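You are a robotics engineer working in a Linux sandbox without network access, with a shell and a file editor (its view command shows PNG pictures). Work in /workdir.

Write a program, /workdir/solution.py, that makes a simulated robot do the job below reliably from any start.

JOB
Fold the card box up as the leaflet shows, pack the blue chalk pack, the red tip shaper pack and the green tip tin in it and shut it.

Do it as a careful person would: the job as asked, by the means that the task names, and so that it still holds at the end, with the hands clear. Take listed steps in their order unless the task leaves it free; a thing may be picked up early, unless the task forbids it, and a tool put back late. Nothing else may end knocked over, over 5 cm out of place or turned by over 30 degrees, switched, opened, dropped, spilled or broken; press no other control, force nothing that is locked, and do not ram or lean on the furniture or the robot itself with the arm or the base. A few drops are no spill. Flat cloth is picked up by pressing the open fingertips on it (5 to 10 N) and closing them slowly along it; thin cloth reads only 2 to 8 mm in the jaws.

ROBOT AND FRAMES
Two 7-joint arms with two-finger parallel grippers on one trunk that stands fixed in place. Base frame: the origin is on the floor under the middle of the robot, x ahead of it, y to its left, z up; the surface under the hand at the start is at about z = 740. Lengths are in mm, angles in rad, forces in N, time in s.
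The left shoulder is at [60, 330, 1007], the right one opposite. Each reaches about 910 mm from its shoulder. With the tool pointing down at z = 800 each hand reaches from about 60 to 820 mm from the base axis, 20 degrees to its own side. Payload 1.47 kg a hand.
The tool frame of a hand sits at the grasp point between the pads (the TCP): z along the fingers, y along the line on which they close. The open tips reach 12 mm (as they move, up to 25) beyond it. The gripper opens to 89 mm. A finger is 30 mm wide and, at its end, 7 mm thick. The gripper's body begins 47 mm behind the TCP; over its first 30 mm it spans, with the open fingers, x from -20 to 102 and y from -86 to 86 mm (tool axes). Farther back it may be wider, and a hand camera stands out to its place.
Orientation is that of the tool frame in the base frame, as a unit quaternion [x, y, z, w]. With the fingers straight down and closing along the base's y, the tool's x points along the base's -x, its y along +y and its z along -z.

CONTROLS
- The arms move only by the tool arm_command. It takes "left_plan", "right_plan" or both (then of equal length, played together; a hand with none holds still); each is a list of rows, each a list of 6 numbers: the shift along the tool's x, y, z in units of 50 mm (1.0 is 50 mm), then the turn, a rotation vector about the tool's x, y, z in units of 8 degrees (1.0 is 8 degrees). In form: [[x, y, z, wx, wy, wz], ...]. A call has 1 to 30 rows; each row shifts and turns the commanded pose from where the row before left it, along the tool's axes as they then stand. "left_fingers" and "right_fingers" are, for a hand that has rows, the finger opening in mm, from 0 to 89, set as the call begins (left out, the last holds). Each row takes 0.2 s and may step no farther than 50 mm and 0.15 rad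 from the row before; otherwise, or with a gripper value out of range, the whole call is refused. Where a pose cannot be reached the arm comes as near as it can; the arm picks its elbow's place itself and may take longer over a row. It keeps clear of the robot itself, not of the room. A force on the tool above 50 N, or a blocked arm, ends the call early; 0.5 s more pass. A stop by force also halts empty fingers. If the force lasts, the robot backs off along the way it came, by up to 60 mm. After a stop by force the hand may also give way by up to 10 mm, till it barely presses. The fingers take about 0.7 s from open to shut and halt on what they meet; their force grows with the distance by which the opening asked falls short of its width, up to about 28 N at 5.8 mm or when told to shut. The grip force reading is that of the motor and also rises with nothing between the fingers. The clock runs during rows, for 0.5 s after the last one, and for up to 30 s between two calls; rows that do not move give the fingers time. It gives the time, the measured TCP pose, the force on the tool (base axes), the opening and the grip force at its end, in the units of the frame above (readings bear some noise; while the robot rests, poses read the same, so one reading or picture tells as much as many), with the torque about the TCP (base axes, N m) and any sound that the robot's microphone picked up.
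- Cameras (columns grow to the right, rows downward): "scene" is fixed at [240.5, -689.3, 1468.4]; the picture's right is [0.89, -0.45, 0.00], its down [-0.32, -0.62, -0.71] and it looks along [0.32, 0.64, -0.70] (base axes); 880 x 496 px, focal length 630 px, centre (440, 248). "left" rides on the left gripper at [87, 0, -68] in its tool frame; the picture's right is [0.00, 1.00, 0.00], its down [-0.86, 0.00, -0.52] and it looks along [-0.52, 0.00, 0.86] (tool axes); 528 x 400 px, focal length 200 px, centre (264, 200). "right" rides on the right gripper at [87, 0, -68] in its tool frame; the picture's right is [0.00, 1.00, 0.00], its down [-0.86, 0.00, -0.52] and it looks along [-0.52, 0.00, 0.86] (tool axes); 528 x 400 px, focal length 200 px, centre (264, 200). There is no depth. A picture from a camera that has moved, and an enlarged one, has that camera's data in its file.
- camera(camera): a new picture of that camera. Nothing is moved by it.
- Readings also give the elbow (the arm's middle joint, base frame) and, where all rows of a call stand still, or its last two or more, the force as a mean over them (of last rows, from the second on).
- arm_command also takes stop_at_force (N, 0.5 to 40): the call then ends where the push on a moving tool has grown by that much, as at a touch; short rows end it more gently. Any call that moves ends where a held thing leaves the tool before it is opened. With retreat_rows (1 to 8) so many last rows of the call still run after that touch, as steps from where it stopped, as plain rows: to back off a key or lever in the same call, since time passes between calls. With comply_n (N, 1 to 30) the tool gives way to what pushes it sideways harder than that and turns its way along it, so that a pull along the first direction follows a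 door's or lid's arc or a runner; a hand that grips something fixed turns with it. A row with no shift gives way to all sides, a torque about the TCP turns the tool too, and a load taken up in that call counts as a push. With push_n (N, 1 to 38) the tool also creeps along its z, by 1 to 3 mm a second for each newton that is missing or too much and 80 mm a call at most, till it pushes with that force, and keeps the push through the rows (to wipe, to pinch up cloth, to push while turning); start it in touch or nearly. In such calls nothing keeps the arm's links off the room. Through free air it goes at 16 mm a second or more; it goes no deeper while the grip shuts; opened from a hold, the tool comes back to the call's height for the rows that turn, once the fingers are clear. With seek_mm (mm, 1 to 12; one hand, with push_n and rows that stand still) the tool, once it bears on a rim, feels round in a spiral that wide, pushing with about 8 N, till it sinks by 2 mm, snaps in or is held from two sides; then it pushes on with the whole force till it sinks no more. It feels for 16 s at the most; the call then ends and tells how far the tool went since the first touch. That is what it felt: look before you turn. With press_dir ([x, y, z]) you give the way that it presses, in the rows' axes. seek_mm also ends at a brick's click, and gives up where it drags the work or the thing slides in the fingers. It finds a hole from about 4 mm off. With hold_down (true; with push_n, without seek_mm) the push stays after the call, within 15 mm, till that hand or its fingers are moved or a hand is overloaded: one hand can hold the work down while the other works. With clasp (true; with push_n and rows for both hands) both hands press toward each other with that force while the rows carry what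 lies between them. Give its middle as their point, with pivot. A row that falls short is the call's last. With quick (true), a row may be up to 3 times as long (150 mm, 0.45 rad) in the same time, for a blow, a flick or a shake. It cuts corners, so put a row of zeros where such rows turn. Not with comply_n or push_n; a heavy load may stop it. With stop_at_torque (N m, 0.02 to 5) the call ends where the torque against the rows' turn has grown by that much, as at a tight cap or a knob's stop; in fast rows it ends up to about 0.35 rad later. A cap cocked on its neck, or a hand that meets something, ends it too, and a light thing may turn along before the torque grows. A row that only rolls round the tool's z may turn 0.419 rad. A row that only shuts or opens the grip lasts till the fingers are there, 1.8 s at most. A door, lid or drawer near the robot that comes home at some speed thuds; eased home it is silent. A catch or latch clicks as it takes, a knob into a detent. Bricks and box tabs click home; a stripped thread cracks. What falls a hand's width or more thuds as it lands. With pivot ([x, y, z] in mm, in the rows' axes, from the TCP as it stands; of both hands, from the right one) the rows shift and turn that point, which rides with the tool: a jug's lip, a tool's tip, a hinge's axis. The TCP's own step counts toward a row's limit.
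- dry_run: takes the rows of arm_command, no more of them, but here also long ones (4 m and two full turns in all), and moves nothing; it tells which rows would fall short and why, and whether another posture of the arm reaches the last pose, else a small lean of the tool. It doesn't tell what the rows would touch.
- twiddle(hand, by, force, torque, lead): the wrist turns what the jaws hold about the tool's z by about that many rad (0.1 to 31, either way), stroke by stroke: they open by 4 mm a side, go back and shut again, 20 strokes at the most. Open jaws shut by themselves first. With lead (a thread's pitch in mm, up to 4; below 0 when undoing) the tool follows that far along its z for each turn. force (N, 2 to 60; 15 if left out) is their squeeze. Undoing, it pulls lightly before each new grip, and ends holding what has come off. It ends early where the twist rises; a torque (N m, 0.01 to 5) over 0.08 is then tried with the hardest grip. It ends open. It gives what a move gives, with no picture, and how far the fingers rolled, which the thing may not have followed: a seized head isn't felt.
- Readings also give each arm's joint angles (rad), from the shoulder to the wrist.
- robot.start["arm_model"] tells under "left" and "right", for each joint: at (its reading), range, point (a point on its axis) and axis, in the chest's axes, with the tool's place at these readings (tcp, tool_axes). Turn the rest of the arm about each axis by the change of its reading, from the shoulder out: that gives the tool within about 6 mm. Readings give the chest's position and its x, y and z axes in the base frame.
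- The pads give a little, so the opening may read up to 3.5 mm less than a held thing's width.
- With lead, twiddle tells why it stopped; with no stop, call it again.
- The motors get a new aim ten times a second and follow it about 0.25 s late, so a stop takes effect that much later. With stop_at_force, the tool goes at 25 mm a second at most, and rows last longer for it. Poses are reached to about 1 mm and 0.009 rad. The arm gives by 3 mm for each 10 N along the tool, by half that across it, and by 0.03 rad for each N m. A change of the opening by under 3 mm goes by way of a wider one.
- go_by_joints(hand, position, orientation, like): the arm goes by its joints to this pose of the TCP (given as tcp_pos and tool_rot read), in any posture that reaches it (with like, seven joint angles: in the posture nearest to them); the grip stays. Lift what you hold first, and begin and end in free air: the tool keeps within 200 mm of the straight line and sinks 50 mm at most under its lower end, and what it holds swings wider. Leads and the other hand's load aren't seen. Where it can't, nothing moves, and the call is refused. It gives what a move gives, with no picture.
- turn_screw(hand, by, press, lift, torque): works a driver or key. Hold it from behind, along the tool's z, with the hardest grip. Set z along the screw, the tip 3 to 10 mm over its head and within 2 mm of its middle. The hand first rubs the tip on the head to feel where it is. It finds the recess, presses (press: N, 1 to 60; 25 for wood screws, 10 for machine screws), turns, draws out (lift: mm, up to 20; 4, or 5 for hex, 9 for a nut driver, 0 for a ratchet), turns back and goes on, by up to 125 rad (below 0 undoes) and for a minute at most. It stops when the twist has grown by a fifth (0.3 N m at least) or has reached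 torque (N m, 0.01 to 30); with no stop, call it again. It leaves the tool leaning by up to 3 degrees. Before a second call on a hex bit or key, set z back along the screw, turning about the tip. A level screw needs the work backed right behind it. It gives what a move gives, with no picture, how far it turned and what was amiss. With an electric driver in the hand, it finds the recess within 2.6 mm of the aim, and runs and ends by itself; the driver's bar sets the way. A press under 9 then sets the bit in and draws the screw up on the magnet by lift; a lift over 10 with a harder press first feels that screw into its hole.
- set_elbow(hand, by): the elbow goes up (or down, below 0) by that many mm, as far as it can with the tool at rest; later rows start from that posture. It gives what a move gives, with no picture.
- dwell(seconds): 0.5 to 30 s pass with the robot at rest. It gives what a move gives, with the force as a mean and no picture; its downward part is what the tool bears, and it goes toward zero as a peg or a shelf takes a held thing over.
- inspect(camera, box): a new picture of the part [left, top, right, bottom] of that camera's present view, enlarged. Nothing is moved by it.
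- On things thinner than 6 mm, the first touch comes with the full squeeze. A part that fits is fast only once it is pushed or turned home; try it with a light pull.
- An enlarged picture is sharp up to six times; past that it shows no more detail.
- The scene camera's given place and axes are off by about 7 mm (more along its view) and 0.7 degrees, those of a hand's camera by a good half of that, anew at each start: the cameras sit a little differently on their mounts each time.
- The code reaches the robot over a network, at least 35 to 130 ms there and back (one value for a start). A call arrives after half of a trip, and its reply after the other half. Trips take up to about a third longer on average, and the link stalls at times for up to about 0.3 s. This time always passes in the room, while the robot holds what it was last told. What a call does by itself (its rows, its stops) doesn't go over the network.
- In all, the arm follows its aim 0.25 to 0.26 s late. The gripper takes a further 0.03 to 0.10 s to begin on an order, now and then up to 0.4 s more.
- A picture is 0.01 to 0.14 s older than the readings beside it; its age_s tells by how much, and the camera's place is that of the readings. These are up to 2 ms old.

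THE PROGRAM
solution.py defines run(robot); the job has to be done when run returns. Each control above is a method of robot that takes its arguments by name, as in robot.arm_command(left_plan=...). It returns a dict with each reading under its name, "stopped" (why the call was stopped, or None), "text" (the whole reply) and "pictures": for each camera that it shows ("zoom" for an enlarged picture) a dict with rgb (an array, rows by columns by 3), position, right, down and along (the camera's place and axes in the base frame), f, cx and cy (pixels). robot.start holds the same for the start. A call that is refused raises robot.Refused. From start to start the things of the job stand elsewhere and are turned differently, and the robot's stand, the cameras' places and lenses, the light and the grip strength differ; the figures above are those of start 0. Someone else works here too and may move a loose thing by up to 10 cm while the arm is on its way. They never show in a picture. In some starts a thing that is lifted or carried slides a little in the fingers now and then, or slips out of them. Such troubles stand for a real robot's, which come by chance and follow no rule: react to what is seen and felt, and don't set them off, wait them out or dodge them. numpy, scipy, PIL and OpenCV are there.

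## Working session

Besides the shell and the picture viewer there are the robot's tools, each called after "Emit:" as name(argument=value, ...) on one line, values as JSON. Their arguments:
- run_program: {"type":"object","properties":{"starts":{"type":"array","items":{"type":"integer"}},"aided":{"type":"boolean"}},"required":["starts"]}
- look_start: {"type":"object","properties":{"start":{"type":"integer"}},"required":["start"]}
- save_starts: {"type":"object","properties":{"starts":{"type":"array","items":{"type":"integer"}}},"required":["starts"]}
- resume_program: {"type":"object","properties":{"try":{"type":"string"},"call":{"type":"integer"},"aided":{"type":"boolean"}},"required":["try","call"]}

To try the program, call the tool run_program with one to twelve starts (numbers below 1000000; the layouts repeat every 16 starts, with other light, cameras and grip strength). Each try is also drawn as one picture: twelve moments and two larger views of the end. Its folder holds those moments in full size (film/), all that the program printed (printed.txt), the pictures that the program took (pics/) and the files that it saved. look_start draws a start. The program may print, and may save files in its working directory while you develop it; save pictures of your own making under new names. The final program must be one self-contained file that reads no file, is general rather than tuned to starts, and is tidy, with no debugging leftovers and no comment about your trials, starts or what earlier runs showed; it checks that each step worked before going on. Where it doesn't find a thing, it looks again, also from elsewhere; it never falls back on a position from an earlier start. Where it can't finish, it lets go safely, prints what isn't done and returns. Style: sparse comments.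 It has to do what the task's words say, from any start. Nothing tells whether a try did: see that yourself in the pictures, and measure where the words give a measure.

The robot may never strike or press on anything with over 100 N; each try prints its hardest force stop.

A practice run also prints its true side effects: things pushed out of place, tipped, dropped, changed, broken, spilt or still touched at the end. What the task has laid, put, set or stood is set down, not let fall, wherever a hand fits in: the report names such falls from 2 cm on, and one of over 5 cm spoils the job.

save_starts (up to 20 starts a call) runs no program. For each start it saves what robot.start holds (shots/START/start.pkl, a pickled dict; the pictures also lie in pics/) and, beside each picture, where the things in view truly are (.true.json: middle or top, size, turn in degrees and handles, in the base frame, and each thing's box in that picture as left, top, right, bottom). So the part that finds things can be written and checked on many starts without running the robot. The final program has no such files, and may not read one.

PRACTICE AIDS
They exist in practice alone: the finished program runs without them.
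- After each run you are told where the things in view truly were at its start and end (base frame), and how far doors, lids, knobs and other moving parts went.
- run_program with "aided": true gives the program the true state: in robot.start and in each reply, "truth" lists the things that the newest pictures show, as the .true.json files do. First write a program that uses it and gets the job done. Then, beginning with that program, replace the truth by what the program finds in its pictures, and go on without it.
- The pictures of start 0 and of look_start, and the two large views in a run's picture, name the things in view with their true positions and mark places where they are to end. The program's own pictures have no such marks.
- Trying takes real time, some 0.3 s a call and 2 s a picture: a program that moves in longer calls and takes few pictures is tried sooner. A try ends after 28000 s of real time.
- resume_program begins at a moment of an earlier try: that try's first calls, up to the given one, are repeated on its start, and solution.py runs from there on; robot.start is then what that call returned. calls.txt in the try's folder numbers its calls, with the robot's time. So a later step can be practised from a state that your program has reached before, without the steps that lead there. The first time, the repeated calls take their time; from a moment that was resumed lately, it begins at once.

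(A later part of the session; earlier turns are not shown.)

```bash
cd /workdir; ls; wc -l dev/*.py; cat dev/lib.py
```

```text
dev
pics
runs
shots
solution.py
start0
view
   29 dev/e1.py
    5 dev/e10.py
   27 dev/e2.py
   35 dev/e3.py
   25 dev/e4.py
   12 dev/e5.py
   19 dev/e6.py
   10 dev/e7.py
   10 dev/e8.py
    9 dev/e9.py
    9 dev/e9_ok.py
   22 dev/geo.py
   26 dev/kin.py
  123 dev/lib.py
    0 dev/lib0.py
    9 dev/mont.py
  189 dev/ops.py
   20 dev/rect.py
   10 dev/summ.py
   19 dev/topall.py
  608 total
import numpy as np, pickle, cv2
from PIL import Image
from scipy.spatial.transform import Rotation as Rot
np.set_printoptions(precision=1,suppress=True,linewidth=200)
A=lambda *x:np.array(x,float)
SHORT={'left side':'LS','right side':'RS','left front ear':'LFE','right front ear':'RFE','left back ear':'LBE','right back ear':'RBE','front wall':'FW','wall top':'WT','inner wall':'IW','back wall':'BW','lid':'LID','left lid wing':'LW','right lid wing':'RW','lid flap':'FL'}
HAND={1:'right',-1:'left'}
U,V,Z=np.eye(3)
sin=lambda a:np.sin(np.radians(a))
cos=lambda a:np.cos(np.radians(a))
def turn(axis,deg): return Rot.from_rotvec(np.radians(deg)*np.array(axis,float))
def ori(cam,lean=None,deg=0):
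    x=np.array(cam,float);R=Rot.from_matrix(np.stack([x,np.cross(-Z,x),-Z],1))
    if lean is None: return R
    ax=np.cross(Z,lean);return turn(ax/np.linalg.norm(ax),deg)*R
def tipz(w): return 12+np.sqrt(55**2-(w/2-9)**2)-42.04
def at(P,R,loc): return (np.array(P,float)-R.apply(loc),R)
def padpt(R,side,w): return A(0,np.sign(R.apply(V)@side)*w/2,tipz(w))
class Dev:
    def __init__(s,robot):
        s.rb=robot;s.r=robot.start;s.n=0
        s.T={};s.take(robot.start)
        if 'left_tcp_pos' not in s.r: s.r=robot.dwell(seconds=0.5)
        s.cmd={h:s.meas(h) for h in HAND}
        s.take(s.r);s.V=1
    def take(s,r):
        for t in r.get('truth') or []: s.T[t['name']]=t
        s.fresh={t['name'] for t in r.get('truth') or []}
    def setbox(s,pose=None):
        if pose is None:
            b=s.T['card box'];pose=(b['centre'][0],b['centre'][1],np.radians(b['yaw']))
        s.c=A(pose[0],pose[1],740);s.Rb=Rot.from_euler('z',pose[2])
    def meas(s,h): return np.array(s.r[HAND[h]+'_tcp_pos']),Rot.from_quat(s.r[HAND[h]+'_tool_rot'])
    def pose(s,h): p,R=s.meas(h);return s.tob(p),s.Rb.inv()*R
    def pt(s,h,loc): p,R=s.pose(h);return p+R.apply(loc)
    def force(s,h): return s.Rb.inv().apply(s.r[HAND[h]+'_ft_force'])
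    def tob(s,p): return s.Rb.inv().apply(np.array(p)-s.c)
    def go(s,ways,w={},step=40,rstep=0.13,tag=None,loaded=False,**kw):
        W={}
        for h,way in ways.items():
            if isinstance(way,tuple): way=[way]
            W[h]=[(s.c+s.Rb.apply(np.array(p,float)),s.Rb*R) for p,R in way]
            if not loaded: s.cmd[h]=s.meas(h)
        m=max(len(x) for x in W.values());n=[1]*m
        for h,way in W.items():
            way+=[way[-1]]*(m-len(way))
            p0,R0=s.cmd[h]
            for i,(p,R) in enumerate(way):
                n[i]=max(n[i],int(np.ceil(max(np.linalg.norm(p-p0)/step,(R0.inv()*R).magnitude()/rstep))));p0,R0=p,R
        P={}
        for h,way in W.items():
            p0,R0=s.cmd[h];P[h]=[]
            for (p,R),k in zip(way,n):
                rv=(R0.inv()*R).as_rotvec()
                P[h]+=[(p0+(p-p0)*i/k,R0*Rot.from_rotvec(rv*i/k)) for i in range(1,k+1)];p0,R0=p,R
        i=0
        while i<sum(n):
            a={}
            for h in P:
                p0,R0=s.cmd[h];rows=[]
                for p,R in P[h][i:i+30]:
                    rows.append([float(x) for x in list(R0.inv().apply(p-p0)/50)+list((R0.inv()*R).as_rotvec()/np.radians(8))]);p0,R0=p,R
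                a[HAND[h]+'_plan']=rows;s.cmd[h]=(p0,R0)
                if h in w:a[HAND[h]+'_fingers']=float(w[h])
            s.r=s.rb.arm_command(**a,**kw);s.take(s.r)
            st=s.r['stopped']
            if st and 'held thing left' in st:
                print('  left:',st[:40]);i+=max(int(st.split('row ')[1].split()[0])-1,0)
                for h in HAND:s.cmd[h]=s.meas(h)
                for h in P:
                    if np.linalg.norm(P[h][i][0]-s.cmd[h][0])>45 or (P[h][i][1].inv()*s.cmd[h][1]).magnitude()>0.145: i=max(i-1,0)
                continue
            if st:break
            i+=30
        for h in P:
            if s.r['stopped'] or 'push_n' in kw or 'comply_n' in kw: s.cmd[h]=s.meas(h)
        err=max(np.linalg.norm(s.meas(h)[0]-W[h][-1][0]) for h in W)
        odd=(s.r['stopped'] and 'stop_at_force' not in kw and s.V) or (err>6 and not loaded and not s.r['stopped'] and 'push_n' not in kw) or any(k in s.r['text'] for k in('click','thud','crack','short'))
        if (tag and s.V) or odd: s.log(tag,list(W),{h:x[-1] for h,x in W.items()})
        return s.r
    def settle(s,ways,**kw):
        s.go(ways,**kw)
        for k in range(2):
            last={h:(x if isinstance(x,tuple) else x[-1]) for h,x in ways.items()}
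            if max(np.linalg.norm(s.pose(h)[0]-x[0]) for h,x in last.items())<1.3:break
            s.go(last)
    def swing(s,h,p,R,w=None):
        """Go to a pose, rolling the wrist the way that stays within its range."""
        p0,R0=s.pose(h)
        def head(Q):
            x=(s.Rb*Q).apply(U);a=np.degrees(np.arctan2(x[1],x[0]))*h
            return ((a+140)%360-140)*h
        a0,a1=head(R0),head(R);n=int(abs(a1-a0)/30)+1
        rest=((turn(Z,a1-a0)*R0).inv()*R).as_rotvec()
        way=[(p0+(np.array(p)-p0)*i/n,turn(Z,(a1-a0)*i/n)*R0*Rot.from_rotvec(rest*i/n)) for i in range(1,n+1)]
        return way
    def ang(s):
        o=' '.join(f"{v}={s.T['card box '+k]['now']:.0f}" for k,v in SHORT.items() if 'card box '+k in s.fresh and abs(s.T['card box '+k]['now'])>1.5 and (s.show is None or v in s.show))
        if 'card box' in s.fresh:
            b=s.T['card box'];c=s.tob(b['centre']);o+=f" b({c[0]:.0f},{c[1]:.0f},{c[2]:.0f},{b['yaw']:.0f},t{b['tilt']})"
        return o
    show=None
    def log(s,tag,hands=(),aim=None):
        o=f"{s.r['time_s']:.0f}s {tag}:"
        f=lambda x:','.join(f'{a:.0f}' for a in x)
        for h in hands:
            p,R=s.meas(h)
            o+=f" {HAND[h][0].upper()}({f(s.tob(p))}) F({f(s.force(h))}) w{s.r[HAND[h]+'_grip_width']:.0f}"
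            if aim:
                e=np.linalg.norm(p-aim[h][0]);ea=np.degrees((R.inv()*aim[h][1]).magnitude())
                if e>3 or ea>1.5:o+=f' E{e:.0f}/{ea:.0f}'
        if s.r['stopped']:o+=' STOP '+str(s.r['stopped'])[11:70]
        for l in s.r['text'].split('\n'):
            if any(k in l for k in('sound','click','thud','crack','short')): o+=' ['+l[:150]+']'
        print(o,'|',s.ang())
    def pic(s,cam,name=None,box=None):
        r=s.rb.camera(camera=cam) if box is None else s.rb.inspect(camera=cam,box=box)
        s.take(r);s.n+=1
        p=list(r['pictures'].values())[0]
        name=name or cam
        Image.fromarray(p['rgb']).save(f'v{s.n:02d}_{name}.png');pickle.dump((p,r.get('truth')),open(f'v{s.n:02d}_{name}.pkl','wb'))
        return p
    def wait(s,t): s.r=s.rb.dwell(seconds=t);s.take(s.r)
```

```bash
cd /workdir; cat dev/ops.py; cat dev/e10.py; cat dev/e6.py; cat dev/e8.py; cat dev/e9_ok.py
```

```text
def hold(d,h,P,R,force=22):
    tip=A(0,0,tipz(0))
    low=abs(R.apply(U)[2])*13+abs(R.apply(V)[2])*6.5
    P=A(P[0],P[1],3+low)
    d.go({h:d.swing(h,*at(P+Z*70,R,tip))},w={h:0})
    d.go({h:at(P+Z*6,R,tip)})
    d.go({h:at(P-Z*6,R,tip)},stop_at_force=3,step=3)
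    d.go({h:[d.pose(h)]*8},push_n=force,hold_down=True,press_dir=[float(x) for x in R.inv().apply(-Z)])
    d.setbox()
def unhold(d,h,z=100):
    p,R=d.pose(h);d.go({h:(p+Z*30,R)},loaded=True,step=8);rise(d,h,z)
def rise(d,h,z=130,w=None):
    p,R=d.pose(h);d.go({h:(A(p[0],p[1],max(z,p[2])),R)},w={} if w is None else {h:w})
def home(d,hs=(1,-1)):
    d.go({h:d.swing(h,A(h*200,-20,170),ori(V)) for h in hs})
    for h in hs:
        like=A(0.3,0,0,2.25,0,0.92,0.3)
        q=np.array(d.r[HAND[h]+'_joint angles'])
        if d.V>1:print('q',h,q)
        if abs(q-like)[[0,2,4]].max()>0.6:
            p,R=d.meas(h)
            d.r=d.rb.go_by_joints(hand=HAND[h],position=list(map(float,p)),orientation=list(map(float,R.as_quat())),like=list(map(float,like)));d.take(d.r)
            d.cmd[h]=d.meas(h)
            if d.V>1:print('  reset',np.array(d.r[HAND[h]+'_joint angles']),d.r[HAND[h]+'_elbow'])
TIP=A(0,0,tipz(0))
def scoop(d,h,hinge,out,length,cam,top,tilt=30,w=80):
    """Get the pad under a panel that overhangs the table and fold it up."""
    H=A(hinge[0],hinge[1],1.5);R=ori(cam,out,tilt);pad=padpt(R,out,w)
    e=lambda a:out*cos(a)+Z*sin(a);up=90-tilt
    d.go({h:d.swing(h,*at(H+out*(length+10)+Z*65,R,pad))},w={h:w})
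    d.go({h:[at(H+out*(length+10)-Z*2,R,pad),at(H+out*(length+1)-Z*16,R,pad)]},step=15,tag='under')
    way=[at(H+(length-4)*e(a)+1.5*e(a-90)-14*e(up),R,pad) for a in np.arange(-3,up+1,6)]
    way+=[at(H+(length-14)*e(a)+1.5*e(a-90),R,pad) for a in np.linspace(up+8,top,5)]
    d.go({h:way},step=8,tag='scoop')
    return lambda:d.go({h:[at(H+r*e(a),R,pad) for a,r in((top*0.75,length-8),(top/2,length-3),(top/2-10,length+8),(top/2,length+40))]},step=12,tag='left')
def crease(d,h,hinge,out,cam,force=22):
    H=A(hinge[0],hinge[1],1.5);e=lambda a:out*cos(a)+Z*sin(a);R=ori(cam,out,15)
    P=lambda a,r=30:at(H+r*e(a)+7*e(a-90),R,TIP)
    d.go({h:[at(H+out*45+Z*65,R,TIP)]*2},w={h:0})
    d.go({h:[P(40,42),P(65),P(90),P(105),P(120),P(135,28),P(145,27)]},step=8)
    for k in range(2): d.go({h:[d.pose(h)]*30},push_n=force,press_dir=[float(x) for x in R.inv().apply(e(250))],tag='press')
    p,_=d.pose(h);d.go({h:(p+e(60)*22,R)},loaded=True,step=6)
    d.go({h:[P(120),P(105),P(90),P(70),at(H+out*22+Z*65,R,TIP)]},step=8,tag='side')
def fold_side(d,s,edge):
    out=U*s
    scoop(d,s,(s*86.5,d.tob((edge,d.c[1]-s*130,740))[1]-22),out,43.2,V,120)()
    crease(d,s,(s*86.5,-15),out,V)
def fold_ear(d,s,e,top=152):
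    """e=-1 front, +1 back."""
    h=s;R=ori(V)
    def P(b,z=9,r=32):
        n=A(s*cos(b),e*sin(b),0);off=1.5+max(15*abs(n[1])+6.5*abs(n[0]),10*abs(n[1])+12.5*abs(n[0]))
        return at(A(s*86.5,e*63.3,z)+r*A(-s*sin(b),e*cos(b),0)+off*n,R,TIP)
    d.go({h:d.swing(h,*P(-55,65))},w={h:0})
    d.go({h:[P(-55)]})
    d.go({h:[P(b) for b in np.linspace(-40,top,14)]},step=8)
    d.wait(6);d.log('ear',[h])
    d.go({h:[P(b) for b in np.linspace(top-15,65,6)]+[P(65,65)]},step=12,tag='back')
def nudge(d,s):
    R=ori(V);P=lambda u,z:at(A(s*(u+12.5),-15,z),R,TIP)
    d.go({s:[P(108,65),P(108,25)]})
    d.go({s:[P(86,25)]*2},step=8,tag='nudge')
    d.go({s:[P(105,25),P(105,70)]},step=20,tag='nudged')
def drag(d,goal,spots,force=14):
    R=d.Rb.inv()*ori(U)
    P={h:A(*spots[h],3) for h in HAND}
    d.go({h:d.swing(h,*at(P[h]+Z*50,R,TIP)) for h in HAND},w={1:0,-1:0})
    d.go({h:at(P[h]+Z*4,R,TIP) for h in HAND})
    d.go({h:[d.pose(h)]*10 for h in HAND},push_n=force,tag='press')
    t=d.tob((goal[0],goal[1],740));a=(goal[2]-d.Rb.as_euler('xyz',degrees=True)[2]+180)%360-180
    d.go({h:[(t*k+turn(Z,a*k).apply(d.pose(h)[0]),R) for k in np.linspace(0.1,1,10)] for h in HAND},step=15,push_n=force,tag='drag')
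    d.go({h:(d.pose(h)[0]+Z*80,R) for h in HAND},tag='up')
def find_edge(d,h,guess):
    R=d.Rb.inv()*ori(U);P=lambda x,z:at(d.tob((x,-h*175,740+z)),R,TIP)
    d.go({h:d.swing(h,*P(guess-40,60))},w={h:0});d.go({h:P(guess-40,-10)})
    d.go({h:P(guess+20,-10)},stop_at_force=3,step=3)
    x=d.meas(h)[0][0]+15
    d.go({h:[P(x-30,-10),P(x-30,70)]});print('edge',x);return x
def roll_front(d,h):
    w=45;O=lambda t:ori(U*h,-V,t)
    back=scoop(d,h,(0,-66.5),-V,89.5,U*h,88)
    d.wait(3);back()
    R=O(35);up=padpt(R,V,w);lo=padpt(R,-V,w)
    d.go({h:at(A(0,-150,90),R,up)},w={h:w})
    arc=lambda a,r:A(0,-66.5-r*cos(a),1.5+r*sin(a))
    top=lambda a,r:A(0,-66.5+r*sin(a),44.7+r*cos(a))
    d.go({h:[at(A(0,-148,50),R,up)]+[at(arc(a,r)-V*9,R,up) for a,r in((45,79),(60,79),(75,79),(90,79))]},step=8)
    d.go({h:[at(top(a,36)+7*A(0,-cos(a),sin(a)),R,up) for a in(15,30,45)]},step=5,loaded=True)
    d.go({h:at(A(0,-68,31),R,lo)},step=5,tag='wall',loaded=True)
    w=36;lo=padpt(R,-V,w)
    for t,z in((33,26),(28,19),(18,14),(8,12)):
        d.go({h:at(A(0,-67.5,z),O(t),lo)},w={h:w},step=4,loaded=True,tag=f'roll{t}')
def shove(d,h,dx):
    p,R=d.pose(h);d.go({h:(p+d.Rb.inv().apply(U*dx),R)},step=12,tag='shove',push_n=16,press_dir=[float(x) for x in R.inv().apply(-Z)])
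def grip(d,h,P=(20,38),lean=(0.5,0.85),deg=24):
    d.setbox();hold(d,h,(h*P[0],P[1]),ori(V,A(h*lean[0],lean[1],0),deg),32)
def swap(d,h):
    home(d,[-h]);unhold(d,h);home(d,[h])
def pinch_front(d,h,u=55,z=24):
    R=ori(U*h,U*h,25);P=A(h*u,-63.2,z);ax=R.apply(Z)
    d.go({h:d.swing(h,*at(P-ax*70,R,TIP))},w={h:36})
    d.settle({h:at(P,R,TIP)})
    d.go({h:[at(P,R,TIP)]*4},w={h:0},tag='pinch')
    return at(P,R,TIP)
def unpinch(d,h,w=30,back=60):
    p,R=d.pose(h)
    d.go({h:[(p,R)]*3},w={h:w});d.go({h:(p-R.apply(Z)*back,R)})
def raise_lid(d,h,held):
    g=-h;p,R=held;E=A(0,-68,0)
    tilt=lambda t:(E+turn(U,t).apply(p-E),turn(U,t)*R)
    Q=ori(-U*h,U*h,55);P=lambda u,v,z:at(A(h*u,v,z),Q,TIP)
    d.go({h:d.swing(h,*P(150,175,90))},w={h:0},tag='beside')
    d.go({g:[tilt(t) for t in(5,10,15)]},step=5,loaded=True,tag='tilt')
    d.go({h:[P(150,175,22),P(88,175,22)]},step=20,tag='under')
    d.go({h:[P(88,175,32),P(85,170,45),P(80,163,58)],g:[tilt(t) for t in(10,5,0)]},step=6,loaded=True,tag='down')
    for way in([(150,75),(130,92)],[(105,104),(80,110)],[(58,111),(36,106)]):
        d.go({h:[P(72,v,z) for v,z in way]},step=8,tag='lid')
    d.wait(6)
    d.go({h:[P(72,v,z) for v,z in((60,112),(90,112),(130,108),(170,98))]},step=15,tag='back')
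    d.go({h:P(160,170,130)},tag='out')

class Lid:
    def __init__(s,v,z,lean): s.o=A(0,v,z);s.R=turn(U,-lean)
    def __call__(s,pose): return s.o+s.R.apply(pose[0]),s.R*pose[1]
def pinch_lid(d,h,L):
    R=ori(U*h,U*h,35)
    P=lambda u,z:L(at(A(h*u,0,z),R,TIP))
    d.go({h:d.swing(h,*P(150,150))},w={h:80})
    d.go({h:P(80,146)})
    d.settle({h:P(46,100)},tag='over')
    d.go({h:[P(46,100)]*5},w={h:0},tag='pinched')
def unpinch_lid(d,h,L):
    p,R=d.pose(h);d.go({h:[(p,R)]*3},w={h:70});d.go({h:[(p+L.R.apply(Z*46+U*h*34),R),(p+L.R.apply(Z*50+U*h*110),R)]})
def wrap(d,h,L,hinge,out,R,corner,squeeze=0):
    P=lambda r,depth,w=0:L(at(hinge+out*r-V*depth,R,A(0,0,tipz(w))+corner))
    p,Q=P(20,-25)
    d.go({h:d.swing(h,p+U*h*70,Q)},w={h:0})
    d.go({h:P(20,-25)})
    d.go({h:[P(20,20),P(16,27)]},step=7,tag='fwd')
    d.go({h:P(0,28)},step=6,tag='90',loaded=True)
    d.go({h:[P(-20,26),P(-24,15)]},step=6,tag='135',loaded=True)
    d.wait(2)
    d.go({h:[P(-20,26),P(0,28),P(42,28)]},step=15,tag='out',loaded=True)
    w=44
    d.go({h:[P(42,0,w)]*2},w={h:w})
    d.go({h:P(0,0,w)},step=6,tag='90')
    d.go({h:P(-30,0,w)},step=6,tag='135',loaded=True)
    d.go({h:[P(-30,1.5,6)]*5},w={h:squeeze},tag='squeeze',loaded=True)
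    d.wait(7)
def wrap_wing(d,h,L): wrap(d,h,L,A(h*82,0,84),U*h,ori(U*h,U*h,50),A(-15,0,0))
def leave_wing(d,h,L):
    p,R=d.pose(h);q=p+L.R.apply(-V*6)
    d.go({h:[(q,R)]*4},w={h:85},tag='open')
    d.go({h:(q+L.R.apply(A(h*90,0,30)),R)},tag='left')
def wrap_flap(d,h,L,squeeze=0):
    wrap(d,h,L,A(h*30,0,123),Z,ori(U*h,U*h,40),A(15,0,0),squeeze)
    p,R=d.pose(h);q=p+L.R.apply(-V*6)
    d.go({h:[(q,R)]*4},w={h:85},tag='open')
    d.go({h:[(q+L.R.apply(Z*45+U*h*38),R),(q+L.R.apply(Z*60+U*h*130),R)]},tag='left')
def close_lid(d,h):
    g=-h;w=60;R=ori(V,-V,30);S=lambda u,v,z:at(A(h*u,v,z),R,A(15,0,tipz(w)))
    Q=ori(-U*h,U*h,55);P=lambda v,z,u=62:at(A(h*u,v,z),Q,TIP)
    d.go({g:d.swing(g,*S(40,-85,90)),h:d.swing(h,*P(170,90,150))},w={g:w,h:0})
    d.go({g:[S(40,-85,38),S(40,-69,38)],h:[P(170,88,150),P(165,88)]},step=20,tag='set')
    for v in(115,90,70):d.go({h:[P(v,86)]},step=8,tag=f'v{v}')
    arc=lambda f,s=40,more=0:P(66.5-s*sin(f)+(8.5-more)*cos(f),44.7+s*cos(f)+(1.5-more)*sin(f)+12)
    d.go({h:[P(54,85)]},step=6,tag='30',loaded=True)
    d.go({h:[arc(45,more=3)]},step=6,tag='45',loaded=True)
    d.go({h:[arc(60,more=3)]},step=6,tag='60',loaded=True)
    d.go({h:[arc(70,more=3)]},step=6,tag='70',loaded=True)
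    w=30
    d.go({g:[S(40,-88,38),S(10,-92,60),S(0,-84,82)]},w={g:w})
    for v,z in((-71,72),(-65,66),(-59,62),(-54,61),(-49,60)):
        d.go({g:S(0,v,z)},step=4,tag=f'flap{v}',loaded=True)
    d.go({h:[arc(78,more=5)]},step=6,tag='78',loaded=True)
    d.go({g:[S(0,-80,62)]},tag='off')
    d.go({h:[arc(90,more=7)]},step=6,tag='90',loaded=True)
    d.wait(6)
    p,_=d.pose(h);d.go({h:[(p+Z*25,Q),(p+Z*60+U*h*100,Q)]},tag='free')
    d.wait(10);d.log('later');d.pic(HAND[g])

def bend_flap(d,h,L):
    R=ori(U*h,U*h,40)
    P=lambda r,depth:L(at(A(h*30,-depth,123+r),R,A(15,0,tipz(0))))
    p,Q=P(20,-25)
    d.go({h:d.swing(h,p+U*h*70,Q)},w={h:0})
    d.go({h:P(20,-25)})
    d.go({h:[P(20,20),P(16,27),P(-2,28)]},step=7,tag='flap')
    d.go({h:[P(30,28),(P(40,28)[0]+U*h*110,Q)]},tag='off')
def run(robot):
    d=Dev(robot);d.pic('scene');d.setbox((472,4,np.radians(-92)));d.show=('BW','LID','LW','RW','FL')
    L=Lid(96,33,23)
    bend_flap(d,1,L);leave_wing(d,-1,L);home(d);d.pic('scene');d.setbox()
    close_lid(d,-1);home(d);d.pic('scene');d.log('end')
def grip(d,h,P=(20,38),lean=(0.5,0.85),deg=24):
    d.setbox();hold(d,h,(h*P[0],P[1]),ori(V,A(h*lean[0],lean[1],0),deg),32)
def swap(d,h):
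    home(d,[-h]);unhold(d,h);home(d,[h])
def run(robot):
    d=Dev(robot);d.setbox()
    home(d)
    edge=find_edge(d,1,350);home(d,[1])
    drag(d,(edge+42,10,-91),{1:(108,88),-1:(-108,88)})
    d.setbox();home(d);d.log('dragged');d.pic('scene')
    grip(d,-1);fold_side(d,1,edge);swap(d,-1)
    grip(d,1);fold_side(d,-1,edge);fold_ear(d,-1,-1);nudge(d,-1);swap(d,1)
    grip(d,-1);fold_ear(d,1,-1);nudge(d,1);d.pic('scene')
    shove(d,-1,70);unhold(d,-1);grip(d,-1)
    d.pic('scene');d.pic('left');d.setbox();d.show=('LS','RS','LFE','RFE','FW','WT','IW')
    fold_front(d,1)
    d.pic('right')
    swap(d,-1);d.log('end')
    d.pic('scene')
def run(robot):
    d=Dev(robot);d.pic('scene');d.setbox();d.show=('LBE','RBE','BW','LID','LW','RW','FL');d.V=2
    home(d)
    for h in (1,-1):
        pinch_front(d,-h);d.setbox();held=d.pose(-h)
        d.go({-h:(held[0]-Z*3,held[1])},loaded=True)
        fold_ear(d,h,1);home(d,[h])
        if h==1: unpinch(d,-1);home(d,[-1]);d.pic('scene');d.setbox()
    raise_lid(d,-1,held)
    unpinch(d,1);home(d);d.pic('scene');d.setbox();d.log('up')
def run(robot):
    d=Dev(robot);d.pic('scene');d.setbox();d.show=('BW','LID','LW','RW','FL');d.V=1
    home(d)
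    L=Lid(96,33,23)
    pinch_lid(d,-1,L);wrap_wing(d,1,L);d.pic('scene');d.pic('right');leave_wing(d,1,L);d.pic('scene')
    unpinch_lid(d,-1,L);home(d);d.pic('scene');d.log('one')
    pinch_lid(d,1,L);wrap_wing(d,-1,L);unpinch_lid(d,1,L)
    wrap_flap(d,1,L);d.pic('scene')
    leave_wing(d,-1,L);home(d);d.pic('scene');d.log('all')
```

Emit:
resume_program(try="runs/031_start11", call=232, aided=true)

```text
start 11: the program ran to its end; ended at 533 s after 33 calls; force stops 0; side effects: none; picture: runs/034_start11/film.png
truly, at the start (base frame, mm): card box middle [529.0, 9.0, 741.0], turned -78.0 degrees; blue chalk pack middle [512.0, 270.0, 752.0], turned -150.0 degrees; card box inside top [530.0, 9.0, 743.0], turned -78.0 degrees; red tip shaper pack middle [631.0, 245.0, 750.0], turned -20.0 degrees; green tip tin middle [673.0, -188.0, 749.0], turned 111.0 degrees; card box left side middle [507.0, 114.0, 741.0], turned to 0.0 degrees (shut 90.0, open 0.0); card box left front ear middle [418.0, 96.0, 741.0], turned to -0.0 degrees (shut 90.0, open 0.0); card box left back ear middle [592.0, 132.0, 741.0], turned to 0.0 degrees (shut 90.0, open 0.0); card box right front ear middle [462.0, -116.0, 741.0], turned to -0.0 degrees (shut 90.0, open 0.0); card box right side middle [551.0, -97.0, 741.0], turned to 0.0 degrees (shut 90.0, open 0.0); card box inner wall middle [394.0, -20.0, 741.0], turned to 0.0 degrees (shut 90.0, open 0.0); card box wall top middle [418.0, -15.0, 741.0], turned to -0.0 degrees (shut 90.0, open 0.0); card box front wall middle [442.0, -10.0, 741.0], turned to -0.0 degrees (shut 90.0, open 0.0); card box left lid wing middle [679.0, 140.0, 741.0], turned to 0.0 degrees (shut 90.0, open 0.0); card box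 back wall middle [615.0, 27.0, 741.0], turned to -0.0 degrees (shut 90.0, open 0.0); card box right back ear middle [637.0, -79.0, 741.0], turned to 0.0 degrees (shut 90.0, open 0.0)
truly, at the end (base frame, mm): card box middle [445.0, 0.0, 741.0], turned -78.0 degrees; blue chalk pack middle [512.0, 270.0, 752.0], turned -150.0 degrees; card box inside top [447.0, 0.0, 743.0], turned -78.0 degrees; red tip shaper pack middle [631.0, 245.0, 750.0], turned -20.0 degrees; green tip tin middle [673.0, -188.0, 749.0], turned 111.0 degrees; card box left lid wing middle [497.0, 91.0, 836.0], turned to 103.3 degrees (shut 90.0, open 0.0); card box right lid wing middle [530.0, -63.0, 836.0], turned to 98.8 degrees (shut 90.0, open 0.0); card box right side middle [464.0, -85.0, 763.0], turned to 90.3 degrees (shut 90.0, open 0.0); card box left side middle [427.0, 84.0, 763.0], turned to 91.6 degrees (shut 90.0, open 0.0); card box lid flap middle [520.0, 16.0, 914.0], turned to -5.2 degrees (shut 90.0, open 0.0); card box left back ear middle [495.0, 73.0, 762.0], turned to 88.1 degrees (shut 90.0, open 0.0); card box lid middle [529.0, 18.0, 836.0], turned to 47.1 degrees (shut 90.0, open 0.0); card box right back ear middle [521.0, -47.0, 763.0], turned to 88.4 degrees (shut 90.0, open 0.0); card box wall top middle [383.0, -14.0, 785.0], turned to 83.4 degrees (shut 90.0, open 0.0); card box inner wall middle [387.0, -13.0, 764.0], turned to 95.6 degrees (shut 90.0, open 0.0); card box front wall middle [380.0, -15.0, 763.0], turned to 89.4 degrees (shut 90.0, open 0.0)
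truly, parts that move: card box left side turns from 90 (shut) to 0 (open) degrees: 0 at the start, 0 to 91.7 on the way, 91.6 at the end; card box left front ear turns from 90 (shut) to 0 (open) degrees: -0 at the start, -0 to -0 on the way, -0 at the end; card box left back ear turns from 90 (shut) to 0 (open) degrees: 0 at the start, 0 to 99.1 on the way, 88.1 at the end; card box right front ear turns from 90 (shut) to 0 (open) degrees: -0 at the start, -0 to -0 on the way, -0 at the end; card box right side turns from 90 (shut) to 0 (open) degrees: 0 at the start, 0 to 90.3 on the way, 90.3 at the end; card box inner wall turns from 90 (shut) to 0 (open) degrees: 0 at the start, 0 to 95.6 on the way, 95.6 at the end; card box wall top turns from 90 (shut) to 0 (open) degrees: -0 at the start, -0 to 83.4 on the way, 83.4 at the end; card box front wall turns from 90 (shut) to 0 (open) degrees: -0 at the start, -0 to 90.6 on the way, 89.4 at the end
473s flap: R(34,130,183) F(-1,3,3) w0 | BW=44 LID=22 LW=172 RW=99 FL=87 b(-8,-3,2,-93,t0)
474s off: R(141,143,219) F(0,0,-0) w0 E4/0 | BW=46 LID=21 LW=172 RW=99 FL=42 b(-7,-0,2,-92,t0)
476s open: L(-79,125,120) F(0,0,-0) w85 | BW=45 LID=19 LW=104 RW=99 FL=42 b(-6,1,1,-92,t0)
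478s left: L(-169,136,145) F(-1,-0,0) w85 | BW=45 LID=19 LW=104 RW=99 FL=42 b(-6,1,1,-92,t0)
490s set: R(-42,-96,49) F(-0,-1,-0) w60 E4/0 L(-82,165,102) F(0,0,-0) w0 | BW=45 LID=19 LW=104 RW=99 FL=42 b(0,0,1,-92,t0)
492s v115: L(-82,115,100) F(-1,0,-0) w0 | BW=58 LID=21 LW=104 RW=99 FL=42 b(2,-3,2,-92,t0)
493s v90: L(-83,91,101) F(-1,0,0) w0 | BW=70 LID=23 LW=104 RW=99 FL=42 b(2,-3,1,-92,t0)
494s v70: L(-82,70,100) F(-0,1,1) w0 | BW=83 LID=24 LW=103 FL=42 b(2,-4,2,-92,t0)
496s 30: L(-82,54,99) F(-0,2,-1) w0 | BW=91 LID=29 LW=103 FL=42 b(2,-3,3,-92,t2)
496s 45: L(-84,46,99) F(-1,7,1) w0 E4/1 | BW=91 LID=34 LW=103 FL=41 b(0,-6,3,-91,t2)
498s 60: L(-85,42,94) F(-0,12,5) w0 E9/1 | BW=91 LID=37 LW=103 FL=30 b(-1,-9,1,-91,t0)
499s 70: L(-85,41,93) F(-2,12,14) w0 E14/1 | BW=91 LID=38 LW=103 FL=22 b(-1,-9,1,-91,t0)
502s flap-71: R(3,-91,87) F(-0,-1,1) w30 E6/1 | BW=91 LID=59 LW=103 RW=99 FL=28 b(5,-8,1,-86,t0)
503s flap-65: R(2,-86,81) F(1,-2,0) w30 E5/1 | BW=90 LID=57 LW=103 RW=99 FL=47 b(5,-8,1,-86,t0)
504s flap-59: R(2,-80,76) F(-0,-3,0) w30 E4/1 | BW=90 LID=54 LW=103 RW=99 FL=56 b(5,-8,1,-86,t0)
505s flap-54: R(2,-74,75) F(0,-2,-0) w30 E6/1 | BW=91 LID=52 LW=103 RW=99 FL=47 b(6,-8,1,-86,t0)
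506s flap-49: R(1,-71,75) F(0,-4,3) w30 E4/1 | BW=91 LID=51 LW=103 RW=99 FL=45 b(6,-8,1,-86,t0)
507s 78: L(-83,34,86) F(-0,4,17) w0 E13/1 | BW=89 LID=54 LW=103 RW=99 FL=41 b(6,-8,1,-86,t0)
509s off: R(-1,-103,74) F(1,-1,0) w30 E3/1 | BW=91 LID=67 LW=103 RW=99 FL=21 b(6,-9,1,-86,t0)
510s 90: L(-82,30,75) F(-2,0,17) w0 E10/1 | BW=89 LID=82 LW=103 RW=99 FL=-30 b(6,-9,1,-86,t0)
518s free: L(-181,27,125) F(-0,-0,0) w0 E10/1 | BW=51 LID=47 LW=103 FL=-5 b(11,-28,2,-78,t0)
528s later: | BW=51 LID=47 LW=103 FL=-5 b(11,-28,2,-78,t0)
532s end: | LID=47 LW=103 RW=99 FL=-5 b(11,-28,1,-78,t0)
```

```bash
cd /workdir; tail -n 22 runs/033_start11/printed.txt | cut -c1-220; ls runs/034_start11 runs/034_start11/film; ls view | head -50
```

```text
511s set: R(-41,-92,48) F(0,-1,0) w60 L(-83,166,101) F(-0,-0,-0) w0 | BW=44 LID=19 LW=104 RW=99 FL=87 b(0,0,2,-91,t0)
513s v115: L(-80,114,101) F(-1,0,0) w0 | BW=60 LID=21 LW=104 RW=99 FL=87 b(1,0,1,-91,t0)
514s v90: L(-82,90,99) F(0,1,-0) w0 | BW=72 LID=23 LW=104 RW=99 FL=87 b(1,0,2,-91,t0)
515s v70: L(-83,69,100) F(0,1,-0) w0 | BW=85 LID=24 LW=104 FL=87 b(1,1,2,-90,t1)
517s 30: L(-83,56,100) F(-1,3,0) w0 | BW=91 LID=30 LW=104 FL=87 b(-0,1,4,-90,t2)
518s 45: L(-82,43,98) F(-1,2,0) w0 | BW=91 LID=44 LW=103 RW=99 FL=87 b(1,-2,1,-91,t0)
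519s 60: L(-83,36,91) F(-1,3,2) w0 | BW=91 LID=59 LW=103 RW=99 FL=87 b(0,-2,1,-90,t0)
520s 70: L(-83,32,85) F(-0,3,2) w0 | BW=91 LID=69 LW=103 RW=99 FL=87 b(0,-2,1,-90,t0)
521s 76: L(-83,31,82) F(-1,1,6) w0 E5/0 | BW=91 LID=73 LW=103 FL=86 b(0,-2,1,-90,t0)
524s flap-68: R(1,-94,72) F(1,-0,0) w30 | BW=91 LID=73 LW=103 FL=83 b(0,-2,1,-90,t0)
525s flap-62: R(-0,-90,71) F(0,-4,1) w30 | BW=90 LID=73 LW=103 FL=84 b(0,-2,1,-90,t0)
526s flap-58: R(-0,-84,72) F(-1,-3,-1) w30 | BW=90 LID=73 LW=103 FL=96 b(0,-1,1,-90,t0)
527s flap-55: R(1,-80,70) F(0,-2,-2) w30 | BW=91 LID=75 LW=103 FL=105 b(1,0,1,-89,t0)
528s flap-52: R(0,-78,71) F(1,-2,-1) w30 | BW=91 LID=75 LW=103 FL=111 b(1,0,1,-89,t0)
528s 82: L(-83,31,80) F(-0,2,9) w0 E7/1 | BW=91 LID=76 LW=103 FL=112 b(1,0,1,-89,t0)
529s off: R(0,-105,78) F(-0,-0,1) w30 | BW=90 LID=85 LW=103 FL=94 b(2,-2,1,-89,t0)
530s 90: L(-83,27,70) F(-1,-0,8) w0 E5/0 | BW=89 LID=94 LW=103 FL=87 b(2,-2,1,-89,t0)
539s free: L(-182,26,127) F(-0,0,-0) w0 E3/0 | BW=52 LID=56 LW=103 FL=87 b(-1,-5,1,-86,t0)
549s later: | BW=52 LID=56 LW=103 FL=87 b(-1,-5,1,-86,t0)
555s end: | BW=52 LID=56 LW=103 FL=87 b(-1,-5,1,-86,t0)
runs/034_start11:
calls.txt
film
film.png
pics
printed.txt
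solution.py
v01_scene.pkl
v01_scene.png
v02_scene.pkl
v02_scene.png
v03_right.pkl
v03_right.png
v04_scene.pkl
v04_scene.png

runs/034_start11/film:
00_367s.png
01_388s.png
02_413s.png
03_413s.png
04_438s.png
05_463s.png
06_467s.png
07_482s.png
08_507s.png
09_507s.png
10_533s.png
11_533s.png
all_left.png
all_right.png
all_scene.png
leaf.png
m.png
```

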